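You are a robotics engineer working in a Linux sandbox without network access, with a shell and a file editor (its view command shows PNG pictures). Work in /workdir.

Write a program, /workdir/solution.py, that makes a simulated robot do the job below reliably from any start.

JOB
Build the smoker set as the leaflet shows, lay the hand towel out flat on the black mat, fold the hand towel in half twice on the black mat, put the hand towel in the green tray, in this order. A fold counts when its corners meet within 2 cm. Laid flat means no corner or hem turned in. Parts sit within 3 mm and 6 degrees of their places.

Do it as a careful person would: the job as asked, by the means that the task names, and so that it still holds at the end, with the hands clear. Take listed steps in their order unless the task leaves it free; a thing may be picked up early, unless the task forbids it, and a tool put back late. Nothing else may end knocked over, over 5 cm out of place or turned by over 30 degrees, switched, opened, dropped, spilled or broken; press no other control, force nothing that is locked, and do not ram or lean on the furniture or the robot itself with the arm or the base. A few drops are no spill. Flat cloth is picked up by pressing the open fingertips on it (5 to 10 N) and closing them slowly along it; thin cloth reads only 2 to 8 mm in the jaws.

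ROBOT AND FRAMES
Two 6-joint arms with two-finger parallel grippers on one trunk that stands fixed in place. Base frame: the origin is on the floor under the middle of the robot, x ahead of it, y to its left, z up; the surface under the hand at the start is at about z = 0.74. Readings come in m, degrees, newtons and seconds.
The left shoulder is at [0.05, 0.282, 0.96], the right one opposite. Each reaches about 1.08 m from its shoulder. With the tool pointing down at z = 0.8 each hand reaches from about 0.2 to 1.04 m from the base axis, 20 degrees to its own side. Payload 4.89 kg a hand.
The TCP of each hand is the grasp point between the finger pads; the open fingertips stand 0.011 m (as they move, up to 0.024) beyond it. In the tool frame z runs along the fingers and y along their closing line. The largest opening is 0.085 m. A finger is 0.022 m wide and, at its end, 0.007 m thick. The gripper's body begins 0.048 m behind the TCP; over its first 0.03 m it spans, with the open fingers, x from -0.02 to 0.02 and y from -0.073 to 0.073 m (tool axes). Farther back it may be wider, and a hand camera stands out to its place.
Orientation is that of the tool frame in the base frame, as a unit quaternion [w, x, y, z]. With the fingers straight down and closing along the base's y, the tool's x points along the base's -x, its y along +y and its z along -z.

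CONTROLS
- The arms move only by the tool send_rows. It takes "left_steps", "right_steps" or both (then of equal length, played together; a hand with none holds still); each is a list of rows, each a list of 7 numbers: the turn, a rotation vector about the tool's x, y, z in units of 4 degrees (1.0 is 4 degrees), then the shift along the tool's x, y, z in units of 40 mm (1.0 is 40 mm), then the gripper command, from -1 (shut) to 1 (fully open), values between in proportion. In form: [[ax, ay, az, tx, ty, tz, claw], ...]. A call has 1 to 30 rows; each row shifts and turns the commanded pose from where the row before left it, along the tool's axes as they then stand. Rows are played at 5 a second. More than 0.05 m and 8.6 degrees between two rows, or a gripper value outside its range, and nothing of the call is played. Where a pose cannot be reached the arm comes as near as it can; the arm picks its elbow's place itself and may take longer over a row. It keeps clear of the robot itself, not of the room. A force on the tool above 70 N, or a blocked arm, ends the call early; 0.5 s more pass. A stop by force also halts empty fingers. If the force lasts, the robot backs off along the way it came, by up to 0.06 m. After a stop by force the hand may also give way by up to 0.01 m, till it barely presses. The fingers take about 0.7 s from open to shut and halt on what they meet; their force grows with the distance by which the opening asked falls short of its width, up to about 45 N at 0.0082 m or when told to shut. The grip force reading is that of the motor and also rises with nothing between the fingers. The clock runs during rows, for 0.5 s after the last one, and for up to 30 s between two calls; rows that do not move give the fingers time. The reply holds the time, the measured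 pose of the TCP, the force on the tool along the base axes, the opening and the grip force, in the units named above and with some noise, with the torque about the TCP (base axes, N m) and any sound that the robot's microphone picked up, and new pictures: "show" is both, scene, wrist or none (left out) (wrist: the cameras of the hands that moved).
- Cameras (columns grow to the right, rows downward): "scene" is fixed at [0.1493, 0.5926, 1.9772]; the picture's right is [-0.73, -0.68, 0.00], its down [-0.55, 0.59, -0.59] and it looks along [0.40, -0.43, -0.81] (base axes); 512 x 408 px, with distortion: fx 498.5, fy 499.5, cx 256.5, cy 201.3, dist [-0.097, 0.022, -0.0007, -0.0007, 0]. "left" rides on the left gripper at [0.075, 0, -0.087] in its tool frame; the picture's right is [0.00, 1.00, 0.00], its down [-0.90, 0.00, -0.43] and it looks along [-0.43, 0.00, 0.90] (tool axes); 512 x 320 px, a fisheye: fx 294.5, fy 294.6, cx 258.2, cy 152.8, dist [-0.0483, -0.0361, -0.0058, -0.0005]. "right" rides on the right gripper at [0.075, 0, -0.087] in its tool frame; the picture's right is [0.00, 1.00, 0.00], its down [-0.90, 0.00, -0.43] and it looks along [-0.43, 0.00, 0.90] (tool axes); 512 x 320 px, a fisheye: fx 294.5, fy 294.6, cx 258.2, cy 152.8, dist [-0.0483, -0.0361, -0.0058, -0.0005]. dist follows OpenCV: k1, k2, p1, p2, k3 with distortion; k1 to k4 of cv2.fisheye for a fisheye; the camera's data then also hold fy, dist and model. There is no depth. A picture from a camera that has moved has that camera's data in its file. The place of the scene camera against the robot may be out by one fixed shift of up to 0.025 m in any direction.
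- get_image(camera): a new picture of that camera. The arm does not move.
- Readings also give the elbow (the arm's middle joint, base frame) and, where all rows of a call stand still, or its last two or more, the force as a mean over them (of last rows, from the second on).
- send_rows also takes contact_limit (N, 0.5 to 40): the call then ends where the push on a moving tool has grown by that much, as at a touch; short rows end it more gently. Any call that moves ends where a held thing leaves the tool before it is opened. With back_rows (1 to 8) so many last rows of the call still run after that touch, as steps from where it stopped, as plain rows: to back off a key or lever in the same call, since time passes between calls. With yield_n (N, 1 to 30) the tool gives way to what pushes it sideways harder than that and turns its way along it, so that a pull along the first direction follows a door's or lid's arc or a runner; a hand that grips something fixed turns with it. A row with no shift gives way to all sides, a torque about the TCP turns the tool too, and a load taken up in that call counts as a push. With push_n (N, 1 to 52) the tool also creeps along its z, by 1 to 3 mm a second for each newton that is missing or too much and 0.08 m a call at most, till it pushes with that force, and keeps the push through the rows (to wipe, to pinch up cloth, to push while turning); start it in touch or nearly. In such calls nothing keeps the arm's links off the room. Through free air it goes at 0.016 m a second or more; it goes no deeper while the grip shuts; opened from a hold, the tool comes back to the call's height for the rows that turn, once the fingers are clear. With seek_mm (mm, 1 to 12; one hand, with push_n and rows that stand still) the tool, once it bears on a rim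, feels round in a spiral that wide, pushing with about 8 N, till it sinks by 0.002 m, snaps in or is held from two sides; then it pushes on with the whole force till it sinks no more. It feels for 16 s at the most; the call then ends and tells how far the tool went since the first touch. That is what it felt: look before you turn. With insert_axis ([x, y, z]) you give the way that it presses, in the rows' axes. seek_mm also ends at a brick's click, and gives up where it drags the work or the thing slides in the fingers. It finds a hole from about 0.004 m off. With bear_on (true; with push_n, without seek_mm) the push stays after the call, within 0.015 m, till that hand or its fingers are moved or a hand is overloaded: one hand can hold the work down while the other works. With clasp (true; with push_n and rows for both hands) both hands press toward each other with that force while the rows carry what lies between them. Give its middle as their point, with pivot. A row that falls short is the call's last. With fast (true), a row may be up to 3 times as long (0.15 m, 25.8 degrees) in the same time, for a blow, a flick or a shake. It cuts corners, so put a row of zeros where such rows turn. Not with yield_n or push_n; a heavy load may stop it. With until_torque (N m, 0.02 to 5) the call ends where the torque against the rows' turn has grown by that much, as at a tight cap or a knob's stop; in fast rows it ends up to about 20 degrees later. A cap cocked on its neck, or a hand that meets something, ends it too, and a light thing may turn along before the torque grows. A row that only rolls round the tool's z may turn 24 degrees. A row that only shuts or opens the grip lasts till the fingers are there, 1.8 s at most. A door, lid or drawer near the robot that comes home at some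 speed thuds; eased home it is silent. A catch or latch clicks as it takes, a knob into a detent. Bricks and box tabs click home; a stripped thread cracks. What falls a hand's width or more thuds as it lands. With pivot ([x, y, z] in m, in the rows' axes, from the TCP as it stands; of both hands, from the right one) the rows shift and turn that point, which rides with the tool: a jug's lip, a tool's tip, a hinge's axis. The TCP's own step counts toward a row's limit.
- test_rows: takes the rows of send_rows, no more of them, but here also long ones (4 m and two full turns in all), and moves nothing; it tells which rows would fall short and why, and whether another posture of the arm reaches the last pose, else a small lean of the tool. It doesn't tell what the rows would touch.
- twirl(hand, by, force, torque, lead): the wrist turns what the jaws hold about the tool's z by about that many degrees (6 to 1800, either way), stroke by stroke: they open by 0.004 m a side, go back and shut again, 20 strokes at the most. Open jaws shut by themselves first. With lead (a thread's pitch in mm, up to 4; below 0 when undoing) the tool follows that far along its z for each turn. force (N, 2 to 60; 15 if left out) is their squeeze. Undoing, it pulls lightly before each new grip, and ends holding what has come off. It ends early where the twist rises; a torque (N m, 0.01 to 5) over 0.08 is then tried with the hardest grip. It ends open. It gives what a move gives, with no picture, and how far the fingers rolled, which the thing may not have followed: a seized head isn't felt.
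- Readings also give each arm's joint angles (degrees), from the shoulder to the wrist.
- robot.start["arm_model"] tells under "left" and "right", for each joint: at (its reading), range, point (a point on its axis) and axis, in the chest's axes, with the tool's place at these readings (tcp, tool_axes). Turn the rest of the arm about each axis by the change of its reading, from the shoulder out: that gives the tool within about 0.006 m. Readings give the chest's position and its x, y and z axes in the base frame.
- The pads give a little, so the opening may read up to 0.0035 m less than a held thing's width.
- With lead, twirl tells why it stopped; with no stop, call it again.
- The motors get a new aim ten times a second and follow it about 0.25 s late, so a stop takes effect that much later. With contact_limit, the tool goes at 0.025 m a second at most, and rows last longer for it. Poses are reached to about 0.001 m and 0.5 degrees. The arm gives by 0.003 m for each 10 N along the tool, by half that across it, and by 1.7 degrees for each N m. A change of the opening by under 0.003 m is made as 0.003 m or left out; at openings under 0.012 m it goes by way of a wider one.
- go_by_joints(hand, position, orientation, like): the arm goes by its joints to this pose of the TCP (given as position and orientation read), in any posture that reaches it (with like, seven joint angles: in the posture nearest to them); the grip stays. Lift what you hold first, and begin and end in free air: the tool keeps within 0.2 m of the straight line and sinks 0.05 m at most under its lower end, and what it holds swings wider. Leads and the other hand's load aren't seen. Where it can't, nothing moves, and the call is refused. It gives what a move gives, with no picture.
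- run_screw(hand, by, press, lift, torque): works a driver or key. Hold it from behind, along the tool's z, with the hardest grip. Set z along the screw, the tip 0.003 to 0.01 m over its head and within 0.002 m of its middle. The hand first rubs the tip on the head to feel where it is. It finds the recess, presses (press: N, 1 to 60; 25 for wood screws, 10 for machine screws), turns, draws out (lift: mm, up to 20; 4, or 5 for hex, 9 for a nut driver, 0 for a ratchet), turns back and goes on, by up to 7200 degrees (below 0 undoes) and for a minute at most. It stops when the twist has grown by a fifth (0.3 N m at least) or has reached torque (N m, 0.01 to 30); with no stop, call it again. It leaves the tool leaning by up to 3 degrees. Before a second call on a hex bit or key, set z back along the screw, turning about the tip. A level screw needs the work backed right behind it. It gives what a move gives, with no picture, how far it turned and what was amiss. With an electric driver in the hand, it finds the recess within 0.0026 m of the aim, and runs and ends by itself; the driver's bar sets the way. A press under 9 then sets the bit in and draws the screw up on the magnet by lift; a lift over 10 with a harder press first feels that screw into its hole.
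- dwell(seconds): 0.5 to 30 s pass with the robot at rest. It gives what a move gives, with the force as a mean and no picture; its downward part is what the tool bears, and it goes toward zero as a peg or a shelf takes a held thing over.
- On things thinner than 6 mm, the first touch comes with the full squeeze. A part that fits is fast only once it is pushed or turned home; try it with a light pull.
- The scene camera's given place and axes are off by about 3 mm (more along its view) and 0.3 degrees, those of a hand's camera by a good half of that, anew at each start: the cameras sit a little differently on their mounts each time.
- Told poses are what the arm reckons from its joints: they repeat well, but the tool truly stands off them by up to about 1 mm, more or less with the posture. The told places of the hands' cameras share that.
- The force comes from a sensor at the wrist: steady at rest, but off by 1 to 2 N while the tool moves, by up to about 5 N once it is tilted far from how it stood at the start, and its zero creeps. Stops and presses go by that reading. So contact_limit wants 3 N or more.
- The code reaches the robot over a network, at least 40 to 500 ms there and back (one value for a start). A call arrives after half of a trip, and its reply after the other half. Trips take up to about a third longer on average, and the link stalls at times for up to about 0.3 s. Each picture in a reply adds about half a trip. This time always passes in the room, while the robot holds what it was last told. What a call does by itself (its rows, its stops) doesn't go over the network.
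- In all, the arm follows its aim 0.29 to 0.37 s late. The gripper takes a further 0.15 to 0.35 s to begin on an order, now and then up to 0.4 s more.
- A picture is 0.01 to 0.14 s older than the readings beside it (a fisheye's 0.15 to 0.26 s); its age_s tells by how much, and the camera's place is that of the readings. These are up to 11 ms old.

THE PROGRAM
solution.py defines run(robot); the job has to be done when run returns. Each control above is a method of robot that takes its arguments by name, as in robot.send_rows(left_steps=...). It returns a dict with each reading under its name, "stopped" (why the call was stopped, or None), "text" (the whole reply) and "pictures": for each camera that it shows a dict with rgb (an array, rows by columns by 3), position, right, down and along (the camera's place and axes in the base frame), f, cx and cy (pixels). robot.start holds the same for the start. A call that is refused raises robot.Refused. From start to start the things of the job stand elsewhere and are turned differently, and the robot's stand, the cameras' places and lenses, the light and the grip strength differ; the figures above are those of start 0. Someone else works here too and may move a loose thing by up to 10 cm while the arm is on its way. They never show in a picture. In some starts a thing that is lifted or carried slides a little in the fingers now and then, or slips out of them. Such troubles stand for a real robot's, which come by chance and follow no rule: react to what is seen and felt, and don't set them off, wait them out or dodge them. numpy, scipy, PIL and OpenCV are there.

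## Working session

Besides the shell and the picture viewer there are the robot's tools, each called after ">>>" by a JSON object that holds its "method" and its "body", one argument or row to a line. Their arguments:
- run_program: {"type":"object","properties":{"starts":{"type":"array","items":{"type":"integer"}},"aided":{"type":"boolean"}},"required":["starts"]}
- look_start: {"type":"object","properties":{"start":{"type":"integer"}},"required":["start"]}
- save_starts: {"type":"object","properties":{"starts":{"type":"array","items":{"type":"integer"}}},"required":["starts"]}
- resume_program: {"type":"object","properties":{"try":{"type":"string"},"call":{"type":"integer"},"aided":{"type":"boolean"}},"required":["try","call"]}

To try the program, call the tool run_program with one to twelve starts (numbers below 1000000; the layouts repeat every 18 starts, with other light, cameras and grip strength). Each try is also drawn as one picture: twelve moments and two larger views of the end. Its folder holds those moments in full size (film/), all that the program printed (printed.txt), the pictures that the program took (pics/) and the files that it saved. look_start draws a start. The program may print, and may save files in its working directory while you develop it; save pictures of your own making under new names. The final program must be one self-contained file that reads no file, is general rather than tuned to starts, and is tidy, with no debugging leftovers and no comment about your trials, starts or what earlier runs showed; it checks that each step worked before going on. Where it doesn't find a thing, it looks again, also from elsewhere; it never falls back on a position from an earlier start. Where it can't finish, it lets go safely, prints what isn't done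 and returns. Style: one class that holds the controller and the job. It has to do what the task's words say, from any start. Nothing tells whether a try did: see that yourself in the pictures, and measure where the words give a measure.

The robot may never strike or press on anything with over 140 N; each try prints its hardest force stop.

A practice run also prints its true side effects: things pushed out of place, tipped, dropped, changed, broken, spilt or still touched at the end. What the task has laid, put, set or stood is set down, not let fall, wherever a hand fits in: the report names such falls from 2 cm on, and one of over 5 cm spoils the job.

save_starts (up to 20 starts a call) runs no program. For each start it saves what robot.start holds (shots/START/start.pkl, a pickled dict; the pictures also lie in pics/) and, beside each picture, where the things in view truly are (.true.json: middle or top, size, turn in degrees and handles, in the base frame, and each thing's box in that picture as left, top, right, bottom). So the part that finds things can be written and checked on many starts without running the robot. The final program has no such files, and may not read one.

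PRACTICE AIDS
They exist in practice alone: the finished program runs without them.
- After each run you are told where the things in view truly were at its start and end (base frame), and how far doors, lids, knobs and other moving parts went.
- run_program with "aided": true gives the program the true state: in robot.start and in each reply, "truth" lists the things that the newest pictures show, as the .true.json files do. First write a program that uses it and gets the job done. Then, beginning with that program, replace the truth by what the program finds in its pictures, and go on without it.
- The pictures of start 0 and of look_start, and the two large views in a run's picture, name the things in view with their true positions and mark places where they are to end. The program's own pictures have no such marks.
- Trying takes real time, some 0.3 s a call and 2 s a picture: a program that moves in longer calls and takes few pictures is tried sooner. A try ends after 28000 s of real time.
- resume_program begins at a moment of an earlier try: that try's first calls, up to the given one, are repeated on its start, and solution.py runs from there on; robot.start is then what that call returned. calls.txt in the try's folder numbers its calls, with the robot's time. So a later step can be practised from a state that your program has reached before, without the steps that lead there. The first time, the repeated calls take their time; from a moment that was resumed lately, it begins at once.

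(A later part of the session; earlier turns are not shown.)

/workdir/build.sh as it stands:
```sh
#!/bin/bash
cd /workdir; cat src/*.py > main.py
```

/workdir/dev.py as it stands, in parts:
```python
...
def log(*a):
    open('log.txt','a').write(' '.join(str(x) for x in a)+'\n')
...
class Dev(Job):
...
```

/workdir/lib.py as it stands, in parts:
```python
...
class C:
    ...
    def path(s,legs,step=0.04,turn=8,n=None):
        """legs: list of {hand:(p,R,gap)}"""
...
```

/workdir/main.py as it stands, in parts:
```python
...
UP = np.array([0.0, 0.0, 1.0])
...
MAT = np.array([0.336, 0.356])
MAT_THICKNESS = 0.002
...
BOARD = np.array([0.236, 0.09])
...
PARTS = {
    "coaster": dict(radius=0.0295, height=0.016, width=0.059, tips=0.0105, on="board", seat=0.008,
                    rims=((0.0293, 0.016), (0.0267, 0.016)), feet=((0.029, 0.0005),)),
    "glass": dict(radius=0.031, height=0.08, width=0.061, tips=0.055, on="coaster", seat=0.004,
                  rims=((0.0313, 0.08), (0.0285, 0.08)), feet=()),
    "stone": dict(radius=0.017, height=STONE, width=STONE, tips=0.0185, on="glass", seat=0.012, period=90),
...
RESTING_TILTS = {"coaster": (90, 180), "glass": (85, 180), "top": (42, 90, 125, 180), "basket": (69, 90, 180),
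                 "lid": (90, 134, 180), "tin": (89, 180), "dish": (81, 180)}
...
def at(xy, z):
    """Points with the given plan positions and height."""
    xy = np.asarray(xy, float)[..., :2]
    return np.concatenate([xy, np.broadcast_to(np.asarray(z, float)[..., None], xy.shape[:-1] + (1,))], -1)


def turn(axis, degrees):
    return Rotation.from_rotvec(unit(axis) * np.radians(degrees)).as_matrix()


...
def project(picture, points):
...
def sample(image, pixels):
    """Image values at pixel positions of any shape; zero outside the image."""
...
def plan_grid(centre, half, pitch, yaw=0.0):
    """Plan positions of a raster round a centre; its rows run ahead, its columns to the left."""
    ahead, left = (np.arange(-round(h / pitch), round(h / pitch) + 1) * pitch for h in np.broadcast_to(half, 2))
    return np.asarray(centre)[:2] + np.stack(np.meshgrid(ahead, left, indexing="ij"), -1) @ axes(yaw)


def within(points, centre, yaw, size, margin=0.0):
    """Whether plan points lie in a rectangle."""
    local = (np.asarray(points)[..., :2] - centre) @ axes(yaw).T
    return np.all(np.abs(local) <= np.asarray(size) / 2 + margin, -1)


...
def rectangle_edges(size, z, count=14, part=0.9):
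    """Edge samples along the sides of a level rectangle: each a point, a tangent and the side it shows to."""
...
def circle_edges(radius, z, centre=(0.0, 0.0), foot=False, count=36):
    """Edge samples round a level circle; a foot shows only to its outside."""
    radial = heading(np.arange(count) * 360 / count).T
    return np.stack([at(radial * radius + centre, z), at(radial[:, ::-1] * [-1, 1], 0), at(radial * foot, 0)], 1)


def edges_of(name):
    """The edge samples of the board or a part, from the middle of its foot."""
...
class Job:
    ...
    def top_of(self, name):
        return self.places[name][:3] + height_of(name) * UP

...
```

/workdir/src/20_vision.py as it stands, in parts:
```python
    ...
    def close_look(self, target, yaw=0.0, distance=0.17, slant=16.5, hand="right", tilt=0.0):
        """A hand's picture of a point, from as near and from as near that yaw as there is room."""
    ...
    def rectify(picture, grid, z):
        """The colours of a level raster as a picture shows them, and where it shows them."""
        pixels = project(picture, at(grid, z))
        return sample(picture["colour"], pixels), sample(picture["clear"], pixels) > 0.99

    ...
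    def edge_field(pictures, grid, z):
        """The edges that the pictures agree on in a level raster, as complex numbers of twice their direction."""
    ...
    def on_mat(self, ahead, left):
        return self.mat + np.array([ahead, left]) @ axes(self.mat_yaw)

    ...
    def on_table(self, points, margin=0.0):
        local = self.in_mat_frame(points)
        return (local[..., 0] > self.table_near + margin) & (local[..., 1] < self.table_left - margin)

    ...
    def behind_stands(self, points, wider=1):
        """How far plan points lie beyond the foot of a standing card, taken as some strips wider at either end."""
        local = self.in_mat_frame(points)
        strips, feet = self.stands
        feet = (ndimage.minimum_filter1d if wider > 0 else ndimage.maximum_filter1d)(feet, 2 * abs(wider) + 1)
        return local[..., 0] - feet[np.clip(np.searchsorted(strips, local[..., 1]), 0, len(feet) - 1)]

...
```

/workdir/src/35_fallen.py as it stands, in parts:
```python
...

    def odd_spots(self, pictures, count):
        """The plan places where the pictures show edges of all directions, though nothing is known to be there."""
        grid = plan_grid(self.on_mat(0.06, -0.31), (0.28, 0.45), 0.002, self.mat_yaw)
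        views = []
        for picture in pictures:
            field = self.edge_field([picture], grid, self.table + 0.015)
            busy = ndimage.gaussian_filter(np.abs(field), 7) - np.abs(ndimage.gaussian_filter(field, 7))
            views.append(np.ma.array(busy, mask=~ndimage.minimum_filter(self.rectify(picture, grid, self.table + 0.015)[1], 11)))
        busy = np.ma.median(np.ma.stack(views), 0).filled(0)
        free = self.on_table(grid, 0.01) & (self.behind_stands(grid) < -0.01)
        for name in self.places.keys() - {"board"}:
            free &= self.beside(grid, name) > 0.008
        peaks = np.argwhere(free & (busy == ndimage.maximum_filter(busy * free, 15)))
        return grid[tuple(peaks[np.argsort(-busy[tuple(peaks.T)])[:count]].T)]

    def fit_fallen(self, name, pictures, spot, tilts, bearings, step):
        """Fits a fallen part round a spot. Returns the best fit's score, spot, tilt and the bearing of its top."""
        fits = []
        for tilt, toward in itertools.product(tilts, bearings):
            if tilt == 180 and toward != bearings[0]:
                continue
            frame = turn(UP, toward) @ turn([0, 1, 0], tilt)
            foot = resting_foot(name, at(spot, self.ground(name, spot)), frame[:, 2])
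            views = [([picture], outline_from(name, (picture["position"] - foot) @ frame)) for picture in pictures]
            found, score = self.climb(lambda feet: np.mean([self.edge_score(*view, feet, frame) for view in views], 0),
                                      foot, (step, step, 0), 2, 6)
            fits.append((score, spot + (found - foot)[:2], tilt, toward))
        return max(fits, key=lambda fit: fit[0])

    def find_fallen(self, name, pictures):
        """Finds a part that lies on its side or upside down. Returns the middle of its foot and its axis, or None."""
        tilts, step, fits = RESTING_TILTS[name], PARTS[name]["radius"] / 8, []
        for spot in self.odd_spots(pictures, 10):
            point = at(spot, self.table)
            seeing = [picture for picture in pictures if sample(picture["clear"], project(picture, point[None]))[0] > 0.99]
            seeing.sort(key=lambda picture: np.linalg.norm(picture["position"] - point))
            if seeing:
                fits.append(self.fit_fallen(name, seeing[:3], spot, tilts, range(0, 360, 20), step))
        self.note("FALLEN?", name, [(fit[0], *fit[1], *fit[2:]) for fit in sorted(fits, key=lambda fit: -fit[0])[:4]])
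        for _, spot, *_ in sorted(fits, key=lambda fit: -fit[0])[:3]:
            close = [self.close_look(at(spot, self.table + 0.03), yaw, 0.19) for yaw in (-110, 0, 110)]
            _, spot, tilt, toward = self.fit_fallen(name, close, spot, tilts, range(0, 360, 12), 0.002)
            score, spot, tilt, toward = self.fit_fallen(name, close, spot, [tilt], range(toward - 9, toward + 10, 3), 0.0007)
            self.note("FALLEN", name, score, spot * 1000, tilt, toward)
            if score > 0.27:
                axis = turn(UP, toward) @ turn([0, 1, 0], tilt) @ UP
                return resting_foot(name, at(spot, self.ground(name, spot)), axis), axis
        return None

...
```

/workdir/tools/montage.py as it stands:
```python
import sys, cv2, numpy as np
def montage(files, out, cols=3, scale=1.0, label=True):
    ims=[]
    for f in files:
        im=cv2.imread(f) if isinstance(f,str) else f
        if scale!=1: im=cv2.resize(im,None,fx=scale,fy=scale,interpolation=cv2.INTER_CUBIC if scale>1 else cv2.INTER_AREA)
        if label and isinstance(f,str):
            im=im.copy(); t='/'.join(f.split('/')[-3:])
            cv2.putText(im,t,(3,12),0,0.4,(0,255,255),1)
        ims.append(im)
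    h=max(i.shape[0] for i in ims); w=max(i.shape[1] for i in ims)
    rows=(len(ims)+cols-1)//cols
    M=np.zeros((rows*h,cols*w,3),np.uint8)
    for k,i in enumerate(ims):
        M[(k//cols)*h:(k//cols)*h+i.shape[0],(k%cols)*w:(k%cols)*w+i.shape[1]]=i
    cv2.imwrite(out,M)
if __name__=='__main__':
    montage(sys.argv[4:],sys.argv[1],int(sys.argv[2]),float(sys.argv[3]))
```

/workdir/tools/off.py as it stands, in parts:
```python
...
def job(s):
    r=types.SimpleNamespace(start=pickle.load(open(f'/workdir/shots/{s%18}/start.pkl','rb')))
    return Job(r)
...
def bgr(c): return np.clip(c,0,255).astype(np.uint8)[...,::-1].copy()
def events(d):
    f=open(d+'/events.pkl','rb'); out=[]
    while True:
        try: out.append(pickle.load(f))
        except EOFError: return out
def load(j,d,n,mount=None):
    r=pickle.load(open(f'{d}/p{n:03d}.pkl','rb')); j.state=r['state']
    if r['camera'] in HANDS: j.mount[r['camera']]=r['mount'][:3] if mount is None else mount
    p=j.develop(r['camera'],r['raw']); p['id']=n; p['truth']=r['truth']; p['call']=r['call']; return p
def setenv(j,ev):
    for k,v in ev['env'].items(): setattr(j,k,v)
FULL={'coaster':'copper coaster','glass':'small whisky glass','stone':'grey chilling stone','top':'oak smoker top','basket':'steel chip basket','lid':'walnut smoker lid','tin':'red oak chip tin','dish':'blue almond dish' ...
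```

View /tmp/a.png

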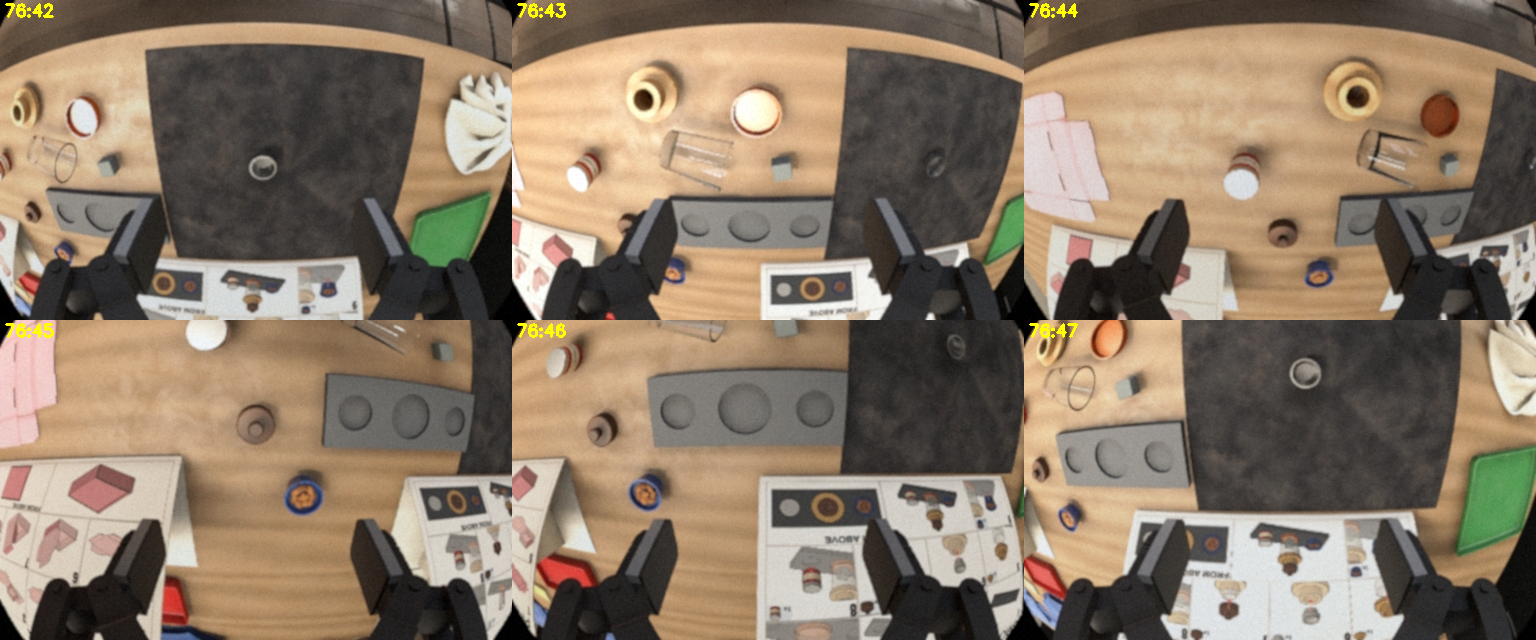

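```bash
cd /workdir; cp -r src src_v6; python3 - <<'E'
p='src/35_fallen.py'; s=open(p).read()
old=s[s.index("    def odd_spots("):s.index("    def fit_fallen(")]
new='''    def without_known(self, picture):
        """A picture with the parts whose places are known, and the edges of the board and the mat, left out."""
        clear = picture["clear"].copy()
        outlines = [(rectangle_edges(MAT, MAT_THICKNESS, 20), (*self.mat, self.table, self.mat_yaw))]
        for name, place in self.places.items():
            if name in PARTS:
                ends = [circle_edges(PARTS[name]["radius"] + 0.002, z, place[:2])[:, 0] for z in (place[2], self.top_of(name)[2])]
                cv2.fillConvexPoly(clear, cv2.convexHull(project(picture, np.concatenate(ends)).astype(np.int32)), 0)
            elif name == "board":
                outlines += [(edges_of(name), place), (rectangle_edges(BOARD, 0), place)]
        for edges, place in outlines:
            dashes = place[:3] + (edges[:, :1] + edges[:, 1:2] * [[-0.009], [0.009]]) @ turn(UP, place[3]).T
            cv2.polylines(clear, list(project(picture, dashes).astype(np.int32)), False, 0, 5)
        return {**picture, "clear": clear}

    def odd_spots(self, pictures, count):
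        """The plan places where the pictures show the most edges."""
        grid = plan_grid(self.on_mat(0.06, -0.31), (0.28, 0.45), 0.002, self.mat_yaw)
        free = self.on_table(grid, 0.01) & (self.behind_stands(grid) < -0.01)
        views = []
        for picture in pictures:
            field = self.edge_field([picture], grid, self.table + 0.015) * free
            busy = ndimage.gaussian_filter(np.abs(field), 7) - np.abs(ndimage.gaussian_filter(field, 7))
            shown = ndimage.gaussian_filter(self.rectify(picture, grid, self.table + 0.015)[1] * 1.0, 7)
            views.append(np.ma.array(busy, mask=shown < 0.5))
        busy = np.ma.median(np.ma.stack(views), 0).filled(0)
        peaks = np.argwhere(free & (busy == ndimage.maximum_filter(busy, 15)))
        return grid[tuple(peaks[np.argsort(-busy[tuple(peaks.T)])[:count]].T)]

'''
s=s.replace(old,new)
s=s.replace('''        tilts, step, fits = RESTING_TILTS[name], PARTS[name]["radius"] / 8, []
''','''        tilts, step, fits = RESTING_TILTS[name], PARTS[name]["radius"] / 8, []
        pictures = [self.without_known(picture) for picture in pictures]
''')
s=s.replace('''            seeing = [picture for picture in pictures if sample(picture["clear"], project(picture, point[None]))[0] > 0.99]
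''','''            seeing = [picture for picture in pictures if self.rectify(picture, plan_grid(spot, 0.02, 0.004), self.table)[1].mean() > 0.5]
''')
s=s.replace('''close = [self.close_look(at(spot, self.table + 0.03), yaw, 0.19) for yaw in (-110, 0, 110)]''','''close = [self.without_known(self.close_look(at(spot, self.table + 0.03), yaw, 0.19)) for yaw in (-110, 0, 110)]''')
open(p,'w').write(s)
E
./build.sh
cat > tools/tfall2.py <<'E'
import sys,time
sys.path.insert(0,'/workdir/tools')
from off import *
from multiprocessing import Pool
def one(a):
    d,k=a; e=events(d)[k]; j=job(0); setenv(j,e); name=e['name']; t=e['truth'][FULL[name]]
    pics=[load(j,d,n) for n in e['pics']]; c=np.array(t['centre'][:2])
    if e['tag']=='fsearch':
        t0=time.process_time(); spots=j.odd_spots([j.without_known(p) for p in pics],10); out=[]
        j.note=lambda *a:out.append(a[2])
        def stop(*a): raise StopIteration
        j.close_look=stop
        try: j.find_fallen(name,pics)
        except StopIteration: pass
        dist=np.linalg.norm(spots-c,axis=1)
        return f"{d[-2:]} S {name} tilt {t['tilt']} spotrank {dist.argmin()} {dist.min()*1000:.0f}mm fits "+' '.join(f"{f[0]:.2f}{'*' if np.linalg.norm(np.array(f[1:3])-c)<.02 else ''}" for f in out[0])+f" cpu {time.process_time()-t0:.0f}"
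    pics=[j.without_known(p) for p in pics]; old=e['fit']
    _,spot,tilt,tw=j.fit_fallen(name,pics,old[1],RESTING_TILTS[name],range(0,360,12),0.002)
    sc,spot,tilt,tw=j.fit_fallen(name,pics,spot,[tilt],range(tw-9,tw+10,3),0.0007)
    return f"{d[-2:]}   F {name} true tilt {t['tilt']} old {old[0]:.2f} d{np.linalg.norm(old[1]-c)*1000:.0f} new {sc:.2f} d{np.linalg.norm(spot-c)*1000:.0f} tilt {tilt}"
if __name__=='__main__':
    todo=[]
    for d in sorted(glob.glob('/workdir/runs/014_*')):
        ev=events(d); seen=set()
        for k,e in enumerate(ev):
            if e['tag']==sys.argv[1]:
                t=e['truth'][FULL[e['name']]]; key=(e['name'],tuple(t['centre']),tuple(np.round(e['fit'][1]/0.04)) if e['tag']=='fallen' else 0)
                if key not in seen: seen.add(key); todo.append((d,k))
    with Pool(2) as p:
        for r in p.imap(one,todo): print(r,flush=True)
E
time python3 tools/tfall2.py fsearch
```

```text
72 S basket tilt 68 spotrank 0 5mm fits 0.24* 0.11 0.09 0.09 cpu 4
73 S basket tilt 68 spotrank 0 8mm fits 0.18* 0.11 0.10 0.08 cpu 4
75 S basket tilt 68 spotrank 1 10mm fits 0.27 0.21* 0.10 0.09 cpu 4
75 S tin tilt 89 spotrank 0 10mm fits 0.33* 0.27* 0.08 0.08 cpu 3
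75 S tin tilt 180 spotrank 5 124mm fits 0.26 0.11 0.09 0.08 cpu 3
75 S tin tilt 89 spotrank 0 7mm fits 0.45* 0.26 0.17 0.16 cpu 3
75 S dish tilt 80 spotrank 0 8mm fits 0.44* 0.09 0.08 0.08 cpu 3
76 S basket tilt 69 spotrank 0 7mm fits 0.39* 0.27 0.10 0.09 cpu 4
76 S glass tilt 85 spotrank 9 149mm fits 0.10 0.09 0.08 0.07 cpu 3
77 S basket tilt 46 spotrank 0 11mm fits 0.20* 0.12 0.10 0.09 cpu 4
77 S glass tilt 85 spotrank 0 15mm fits 0.19* 0.11* 0.08 0.08 cpu 3
77 S top tilt 180 spotrank 0 14mm fits 0.49* 0.48* 0.23 0.14 cpu 11
79 S basket tilt 0 spotrank 0 4mm fits 0.36* 0.11 0.09 0.08 cpu 4
79 S lid tilt 90 spotrank 0 8mm fits 0.36* 0.10 0.09 0.09 cpu 4
79 S lid tilt 135 spotrank 0 11mm fits 0.56* 0.54* 0.10 0.10 cpu 5
79 S glass tilt 85 spotrank 0 44mm fits 0.22* 0.08 0.08 0.07 cpu 4
80 S basket tilt 68 spotrank 0 9mm fits 0.25* 0.09 0.08 0.08 cpu 4
80 S coaster tilt 90 spotrank 0 5mm fits 0.35* 0.12 0.11 0.10 cpu 2
81 S basket tilt 68 spotrank 0 4mm fits 0.24* 0.10 0.09 0.08 cpu 4
84 S basket tilt 0 spotrank 0 8mm fits 0.35* 0.12 0.10 0.10 cpu 4
86 S basket tilt 68 spotrank 0 20mm fits 0.20* 0.11 0.09 0.08 cpu 4
87 S basket tilt 68 spotrank 0 8mm fits 0.25* 0.11 0.10 0.10 cpu 4
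87 S basket tilt 180 spotrank 0 8mm fits 0.45* 0.10 0.09 0.08 cpu 4
87 S glass tilt 85 spotrank 0 14mm fits 0.27* 0.12 0.10 0.08 cpu 3
87 S glass tilt 85 spotrank 0 11mm fits 0.19* 0.14 0.11 0.08 cpu 3
88 S basket tilt 68 spotrank 0 6mm fits 0.30* 0.10 0.09 0.09 cpu 4
88 S glass tilt 85 spotrank 1 44mm fits 0.17* 0.12 0.10 0.09* cpu 4
real	0m54.787s
user	1m45.562s
sys	0m1.362s
```

```bash
cd /workdir; python3 tools/tfall2.py fallen; cat > /tmp/v.py <<'E'
import sys; sys.path.insert(0,'/workdir/tools')
from off import *
d='/workdir/runs/014_start76'; e=[e for e in events(d) if e['tag']=='fsearch' and e['name']=='glass'][0]
j=job(0); setenv(j,e); print({k:np.round(v,3).tolist() for k,v in j.places.items()}); print(e['truth'][FULL['glass']])
pics=[j.without_known(load(j,d,n)) for n in e['pics']]
ims=[bgr(p['colour']*(0.4+0.6*p['clear'][...,None])) for p in pics]
cv2.imwrite('/tmp/a.png',np.vstack([np.hstack(ims[:3]),np.hstack(ims[3:])]))
print(j.odd_spots(pics,10))
E
python3 /tmp/v.py
```

```text
72   F basket true tilt 68 old 0.33 d480 new 0.10 d468 tilt 69
73   F basket true tilt 68 old 0.31 d262 new 0.08 d252 tilt 180
75   F basket true tilt 68 old 0.19 d348 new 0.19 d348 tilt 180
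75   F basket true tilt 68 old 0.28 d1 new 0.28 d1 tilt 69
75   F tin true tilt 89 old 0.41 d2 new 0.42 d2 tilt 89
75   F tin true tilt 180 old 0.56 d2 new 0.46 d1 tilt 180
75   F tin true tilt 89 old 0.50 d1 new 0.50 d1 tilt 89
75   F dish true tilt 80 old 0.52 d2 new 0.52 d2 tilt 81
76   F basket true tilt 69 old 0.31 d2 new 0.31 d2 tilt 69
76   F glass true tilt 85 old 0.13 d183 new 0.10 d181 tilt 85
76   F glass true tilt 85 old 0.09 d339 new 0.05 d339 tilt 180
76   F glass true tilt 85 old 0.07 d148 new 0.04 d142 tilt 85
76   F glass true tilt 85 old 0.12 d178 new 0.07 d178 tilt 85
76   F glass true tilt 85 old 0.09 d418 new 0.11 d427 tilt 85
76   F glass true tilt 85 old 0.10 d180 new 0.07 d179 tilt 180
76   F glass true tilt 85 old 0.15 d235 new 0.08 d241 tilt 180
77   F basket true tilt 46 old 0.17 d4 new 0.17 d4 tilt 69
77   F basket true tilt 46 old 0.18 d188 new 0.18 d188 tilt 90
77   F basket true tilt 46 old 0.13 d399 new 0.05 d407 tilt 90
77   F glass true tilt 85 old 0.15 d217 new 0.08 d222 tilt 180
77   F glass true tilt 85 old 0.30 d1 new 0.30 d1 tilt 85
77   F top true tilt 180 old 0.46 d1 new 0.46 d1 tilt 180
79   F basket true tilt 0 old 0.28 d5 new 0.28 d5 tilt 180
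79   F lid true tilt 90 old 0.35 d1 new 0.35 d1 tilt 90
79   F lid true tilt 135 old 0.48 d2 new 0.48 d2 tilt 134
79   F glass true tilt 85 old 0.11 d329 new 0.15 d341 tilt 85
79   F glass true tilt 85 old 0.45 d1 new 0.44 d1 tilt 85
80   F basket true tilt 68 old 0.30 d480 new 0.21 d471 tilt 69
80   F basket true tilt 68 old 0.31 d1 new 0.31 d1 tilt 69
80   F coaster true tilt 90 old 0.17 d530 new 0.17 d530 tilt 90
80   F coaster true tilt 90 old 0.51 d2 new 0.51 d2 tilt 90
81   F basket true tilt 68 old 0.33 d355 new 0.07 d375 tilt 69
84   F basket true tilt 0 old 0.33 d493 new 0.10 d478 tilt 180
86   F basket true tilt 68 old 0.14 d359 new 0.15 d361 tilt 90
86   F basket true tilt 68 old 0.22 d364 new 0.29 d357 tilt 90
86   F basket true tilt 68 old 0.31 d363 new 0.08 d352 tilt 69
87   F basket true tilt 68 old 0.24 d191 new 0.15 d197 tilt 90
87   F basket true tilt 68 old 0.15 d246 new 0.20 d230 tilt 90
87   F basket true tilt 68 old 0.30 d1 new 0.30 d1 tilt 69
87   F basket true tilt 180 old 0.43 d1 new 0.43 d1 tilt 180
87   F glass true tilt 85 old 0.13 d80 new 0.17 d79 tilt 85
87   F glass true tilt 85 old 0.12 d97 new 0.15 d112 tilt 85
87   F glass true tilt 85 old 0.41 d0 new 0.42 d0 tilt 85
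87   F glass true tilt 85 old 0.13 d434 new 0.17 d452 tilt 85
87   F glass true tilt 85 old 0.14 d118 new 0.07 d117 tilt 180
87   F glass true tilt 85 old 0.12 d280 new 0.18 d282 tilt 85
87   F glass true tilt 85 old 0.09 d494 new 0.05 d506 tilt 85
87   F glass true tilt 85 old 0.12 d408 new 0.20 d399 tilt 85
88   F basket true tilt 68 old 0.33 d2 new 0.33 d2 tilt 69
88   F glass true tilt 85 old 0.14 d630 new 0.14 d630 tilt 85
88   F glass true tilt 85 old 0.54 d2 new 0.53 d2 tilt 85
{'board': [0.786, -0.156, 0.74, 90.375], 'tray': [0.86, 0.477, 0.74, 9.5], 'top': [0.588, -0.273, 0.74, 0.0], 'dish': [0.895, -0.296, 0.74, 0.0], 'coaster': [0.615, -0.141, 0.74, 0.0], 'tin': [0.694, -0.406, 0.74, 0.0], 'basket': [0.683, 0.11, 0.742, 0.0], 'lid': [0.805, -0.358, 0.74, 0.0], 'stone': [0.689, -0.111, 0.74, 10.75]}
{'name': 'small whisky glass', 'centre': [0.667, -0.217, 0.768], 'size': [0.062, 0.062, 0.08], 'yaw': 172.0, 'tilt': 85, 'foot_top_z': [0.721, 0.814]}Traceback (most recent call last):
  File "/tmp/v.py", line 7, in <module>
    cv2.imwrite('/tmp/a.png',np.vstack([np.hstack(ims[:3]),np.hstack(ims[3:])]))
                             ~~~~~~~~~^^^^^^^^^^^^^^^^^^^^^^^^^^^^^^^^^^^^^^^^^
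    return _nx.concatenate(arrs, 0, dtype=dtype, casting=casting)
           ~~~~~~~~~~~~~~~^^^^^^^^^^^^^^^^^^^^^^^^^^^^^^^^^^^^^^^
ValueError: all the input array dimensions except for the concatenation axis must match exactly, but along dimension 1, the array at index 0 has size 1536 and the array at index 1 has size 4608
```

View /tmp/a.png

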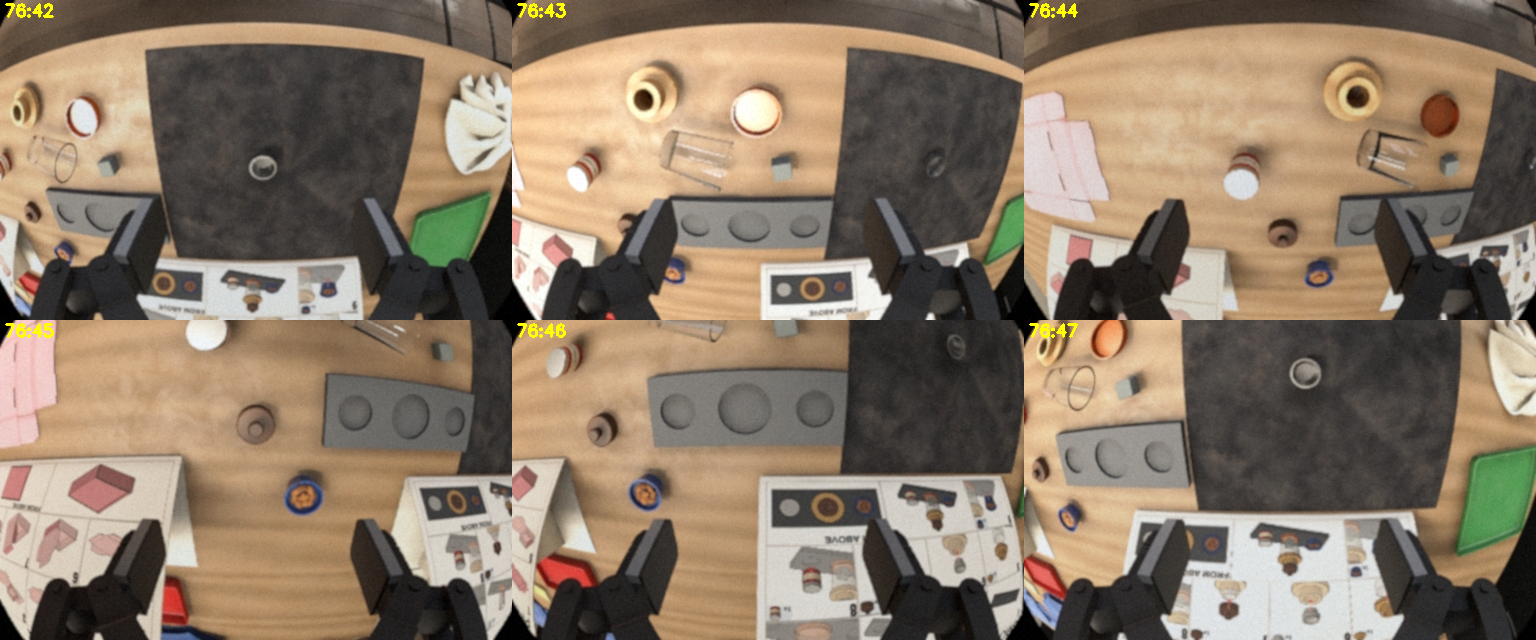

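```bash
cd /workdir; cat > /tmp/v.py <<'E'
import sys; sys.path.insert(0,'/workdir/tools')
from off import *
d='/workdir/runs/014_start76'; e=[e for e in events(d) if e['tag']=='fsearch' and e['name']=='glass'][0]
j=job(0); setenv(j,e)
pics=[j.without_known(load(j,d,n)) for n in e['pics']]
print(np.round(j.odd_spots(pics,10),3).tolist())
grid = plan_grid(j.on_mat(0.06, -0.31), (0.28, 0.45), 0.002, j.mat_yaw)
free = j.on_table(grid, 0.01) & (j.behind_stands(grid) < -0.01); views=[];ims=[]
for p in pics:
    field = j.edge_field([p], grid, j.table + 0.015) * free
    busy = ndimage.gaussian_filter(np.abs(field), 7) - np.abs(ndimage.gaussian_filter(field, 7))
    col,seen=j.rectify(p, grid, j.table + 0.015)
    shown = ndimage.gaussian_filter(seen * 1.0, 7); views.append(np.ma.array(busy, mask=shown < 0.5))
    ims.append(bgr(col*(0.4+0.6*(seen&free)[...,None])))
busy = np.ma.median(np.ma.stack(views), 0).filled(0); print(busy.max())
g=lambda b:cv2.cvtColor(np.clip(b/busy.max()*255,0,255).astype(np.uint8),cv2.COLOR_GRAY2BGR)
cv2.imwrite('/tmp/a.png',np.vstack([np.hstack([ims[1],ims[2],ims[7]]),np.hstack([g(views[1].filled(0)),g(views[2].filled(0)),g(busy)])]))
E
python3 /tmp/v.py
```

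```text
[[0.779, 0.032], [0.619, 0.076], [0.639, 0.126], [0.591, 0.206], [0.731, 0.056], [0.587, 0.12], [0.739, 0.106], [0.623, 0.008], [0.719, 0.146], [0.665, -0.366]]
0.23609612013119075
```

View /tmp/a.png

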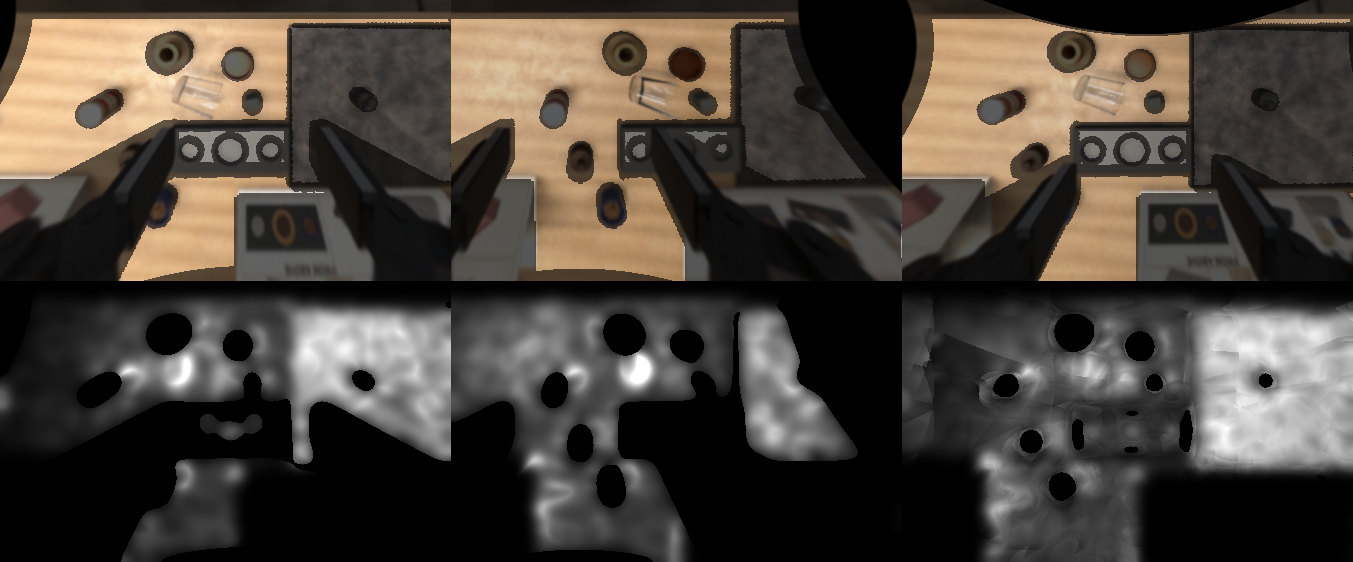

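```bash
cd /workdir; python3 - <<'E'
p='src/35_fallen.py'; s=open(p).read()
s=s.replace('''        busy = np.ma.median(np.ma.stack(views), 0).filled(0)
''','''        busy, over_mat = np.ma.stack(views).mean(0).filled(0), within(grid, self.mat, self.mat_yaw, MAT)
        busy -= np.where(over_mat, np.median(busy[free & over_mat]), np.median(busy[free & ~over_mat]))
''')
s=s.replace('''"""The plan places where the pictures show the most edges."""''','''"""The plan places where the pictures show the most edges of all directions, against the grain of mat and table."""''')
s=s.replace("self.odd_spots(pictures, 10)","self.odd_spots(pictures, 16)")
open(p,'w').write(s)
E
./build.sh; sed -i 's/for p in pics\],10)/for p in pics],16)/' tools/tfall2.py; python3 tools/tfall2.py fsearch
```

```text
72 S basket tilt 68 spotrank 0 11mm fits 0.24* 0.15 0.15 0.14 cpu 5
73 S basket tilt 68 spotrank 0 7mm fits 0.20 0.18* 0.16 0.16 cpu 6
75 S basket tilt 68 spotrank 1 4mm fits 0.27 0.23 0.20* 0.20 cpu 6
75 S tin tilt 89 spotrank 1 10mm fits 0.34* 0.33* 0.15 0.11 cpu 4
75 S tin tilt 180 spotrank 7 120mm fits 0.26 0.19 0.15 0.14 cpu 4
75 S tin tilt 89 spotrank 0 13mm fits 0.45* 0.25 0.20 0.17 cpu 4
75 S dish tilt 80 spotrank 0 5mm fits 0.45* 0.22 0.17 0.15 cpu 4
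76 S basket tilt 69 spotrank 0 7mm fits 0.39* 0.27 0.14 0.11 cpu 6
76 S glass tilt 85 spotrank 0 21mm fits 0.19* 0.14* 0.13 0.12 cpu 5
77 S basket tilt 46 spotrank 0 11mm fits 0.23 0.20* 0.19 0.18 cpu 4
77 S glass tilt 85 spotrank 0 18mm fits 0.21* 0.12 0.12 0.12 cpu 5
77 S top tilt 180 spotrank 2 20mm fits 0.49* 0.48* 0.21 0.19* cpu 18
79 S basket tilt 0 spotrank 0 1mm fits 0.36* 0.24 0.15 0.15 cpu 5
79 S lid tilt 90 spotrank 0 8mm fits 0.36* 0.16 0.16 0.12 cpu 6
79 S lid tilt 135 spotrank 0 14mm fits 0.56* 0.55* 0.19 0.17 cpu 7
79 S glass tilt 85 spotrank 6 42mm fits 0.21* 0.17 0.14 0.13 cpu 5
80 S basket tilt 68 spotrank 0 6mm fits 0.27* 0.18 0.16 0.12 cpu 7
80 S coaster tilt 90 spotrank 0 5mm fits 0.35* 0.27 0.17 0.16 cpu 4
81 S basket tilt 68 spotrank 0 5mm fits 0.24* 0.21 0.19 0.15 cpu 7
84 S basket tilt 0 spotrank 0 8mm fits 0.35* 0.14 0.13 0.12 cpu 6
86 S basket tilt 68 spotrank 0 15mm fits 0.20* 0.17 0.16 0.11 cpu 7
87 S basket tilt 68 spotrank 0 6mm fits 0.25* 0.20 0.19 0.18 cpu 6
87 S basket tilt 180 spotrank 0 8mm fits 0.45* 0.22 0.19 0.18 cpu 7
87 S glass tilt 85 spotrank 0 13mm fits 0.33 0.32 0.29 0.28 cpu 5
87 S glass tilt 85 spotrank 0 25mm fits 0.30 0.28 0.28 0.19* cpu 5
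88 S basket tilt 68 spotrank 0 2mm fits 0.31* 0.19 0.17 0.14 cpu 5
88 S glass tilt 85 spotrank 7 40mm fits 0.20* 0.18* 0.14 0.13 cpu 6
```

```bash
cd /workdir; sed -i 's/np.ma.stack(views).mean(0).filled(0), within/np.ma.median(np.ma.stack(views), 0).filled(0), within/' src/35_fallen.py; ./build.sh; python3 tools/tfall2.py fsearch | cut -c1-90
```

```text
72 S basket tilt 68 spotrank 0 5mm fits 0.24* 0.15 0.15 0.14 cpu 6
73 S basket tilt 68 spotrank 0 8mm fits 0.21 0.19 0.18* 0.16 cpu 7
75 S basket tilt 68 spotrank 1 10mm fits 0.27 0.23 0.21* 0.18 cpu 7
75 S tin tilt 89 spotrank 0 10mm fits 0.33* 0.27* 0.15 0.14 cpu 5
75 S tin tilt 180 spotrank 14 124mm fits 0.26 0.19 0.15 0.14 cpu 5
75 S tin tilt 89 spotrank 0 7mm fits 0.45* 0.26 0.17 0.16 cpu 5
75 S dish tilt 80 spotrank 0 8mm fits 0.44* 0.22 0.15 0.11 cpu 5
76 S basket tilt 69 spotrank 0 7mm fits 0.39* 0.27 0.22 0.19 cpu 7
76 S glass tilt 85 spotrank 2 11mm fits 0.19* 0.19* 0.15* 0.13 cpu 6
77 S basket tilt 46 spotrank 0 11mm fits 0.23 0.20* 0.19 0.16 cpu 6
77 S glass tilt 85 spotrank 0 15mm fits 0.19* 0.16 0.13 0.12 cpu 6
77 S top tilt 180 spotrank 0 14mm fits 0.49* 0.48* 0.23 0.21 cpu 20
79 S basket tilt 0 spotrank 0 4mm fits 0.36* 0.15 0.15 0.14 cpu 6
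79 S lid tilt 90 spotrank 0 8mm fits 0.36* 0.16 0.13 0.12 cpu 7
79 S lid tilt 135 spotrank 0 11mm fits 0.56* 0.54* 0.16 0.16 cpu 8
79 S glass tilt 85 spotrank 7 44mm fits 0.22* 0.19 0.14 0.11 cpu 5
80 S basket tilt 68 spotrank 0 9mm fits 0.25* 0.20 0.18 0.18 cpu 7
80 S coaster tilt 90 spotrank 0 5mm fits 0.35* 0.24 0.17 0.15 cpu 4
81 S basket tilt 68 spotrank 0 4mm fits 0.24* 0.21 0.18 0.15 cpu 7
84 S basket tilt 0 spotrank 0 8mm fits 0.35* 0.15 0.14 0.12 cpu 6
86 S basket tilt 68 spotrank 0 20mm fits 0.20* 0.17 0.16 0.13 cpu 6
87 S basket tilt 68 spotrank 0 8mm fits 0.25* 0.19 0.16 0.15 cpu 6
87 S basket tilt 180 spotrank 0 8mm fits 0.45* 0.17 0.17 0.15 cpu 6
87 S glass tilt 85 spotrank 0 14mm fits 0.33 0.32 0.28 0.27* cpu 5
87 S glass tilt 85 spotrank 0 11mm fits 0.30 0.28 0.27 0.19* cpu 5
88 S basket tilt 68 spotrank 0 6mm fits 0.30* 0.19 0.17 0.14 cpu 5
88 S glass tilt 85 spotrank 4 44mm fits 0.17* 0.13 0.13 0.10 cpu 5
```

```bash
cd /workdir; python3 - <<'E'
p='src/35_fallen.py'; s=open(p).read()
s=s.replace("for spot in self.odd_spots(pictures, 16):","for rank, spot in enumerate(self.odd_spots(pictures, 16)):")
s=s.replace("""                fits.append(self.fit_fallen(name, seeing[:3], spot, tilts, range(0, 360, 20), step))
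""","""                score, spot, *_ = self.fit_fallen(name, seeing[:3], spot, tilts, range(0, 360, 20), step)
                fits.append((score - 0.01 * rank, spot))
""")
s=s.replace("for _, spot, *_ in sorted(fits, key=lambda fit: -fit[0])[:3]:","for _, spot in sorted(fits, key=lambda fit: -fit[0])[:5]:")
open(p,'w').write(s)
E
./build.sh; python3 tools/tfall2.py fsearch | cut -c1-90 | grep -v "fits [0-9.]*\*"; cd tools; (NOTOWEL=1 timeout 250 python3 dry.py 1 | tail -3 | cut -c1-200) & (NOPARTS=1 timeout 250 python3 dry.py 16 | tail -3| cut -c1-200); wait
```

```text
73 S basket tilt 68 spotrank 0 8mm fits 0.20 0.18* 0.17 0.10 cpu 7
75 S basket tilt 68 spotrank 1 10mm fits 0.27 0.20* 0.16 0.16 cpu 6
75 S tin tilt 180 spotrank 14 124mm fits 0.26 0.14 0.12 0.07 cpu 4
79 S glass tilt 85 spotrank 7 44mm fits 0.16 0.15* 0.13 0.10 cpu 5
87 S glass tilt 85 spotrank 0 14mm fits 0.29 0.29 0.27* 0.22 cpu 4
87 S glass tilt 85 spotrank 0 11mm fits 0.28 0.24 0.21 0.19* cpu 4

== 16 sim 0 cpu 0
lean 30 <-89 16 0.071><89 16 0.071><89 16 0.071><-89 16 0.071>lean 30 <-89 16 0.083><89 16 0.083>True <89 16 0.083><-89 16 0.083>sim 269 {}

== 1 coaster 10 0 glass -30 0 stone 76 0 top -10 0 basket 10 0 lid 10 0 <-59 0.08><0 0.08><119 0.08>tin -75 0 dish -30 -6 sim 374 cpu 4
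{}
```

```bash
cd /workdir; cat > solution.py <<'E'
import sys; sys.path.insert(0,'/workdir')
from dev import *
def run(robot):
    t0=time.time(); j=Dev(robot)
    try:
        j.run()
    except Exception:
        log(traceback.format_exc()); print(traceback.format_exc()[-300:])
    log('END',j.robot.t,j.robot.n,round(time.time()-t0))
E
df -h /workdir | tail -1; du -sh runs
```

```text
/dev/vda        252G   11G   71G  13% /
8.6G	runs
```

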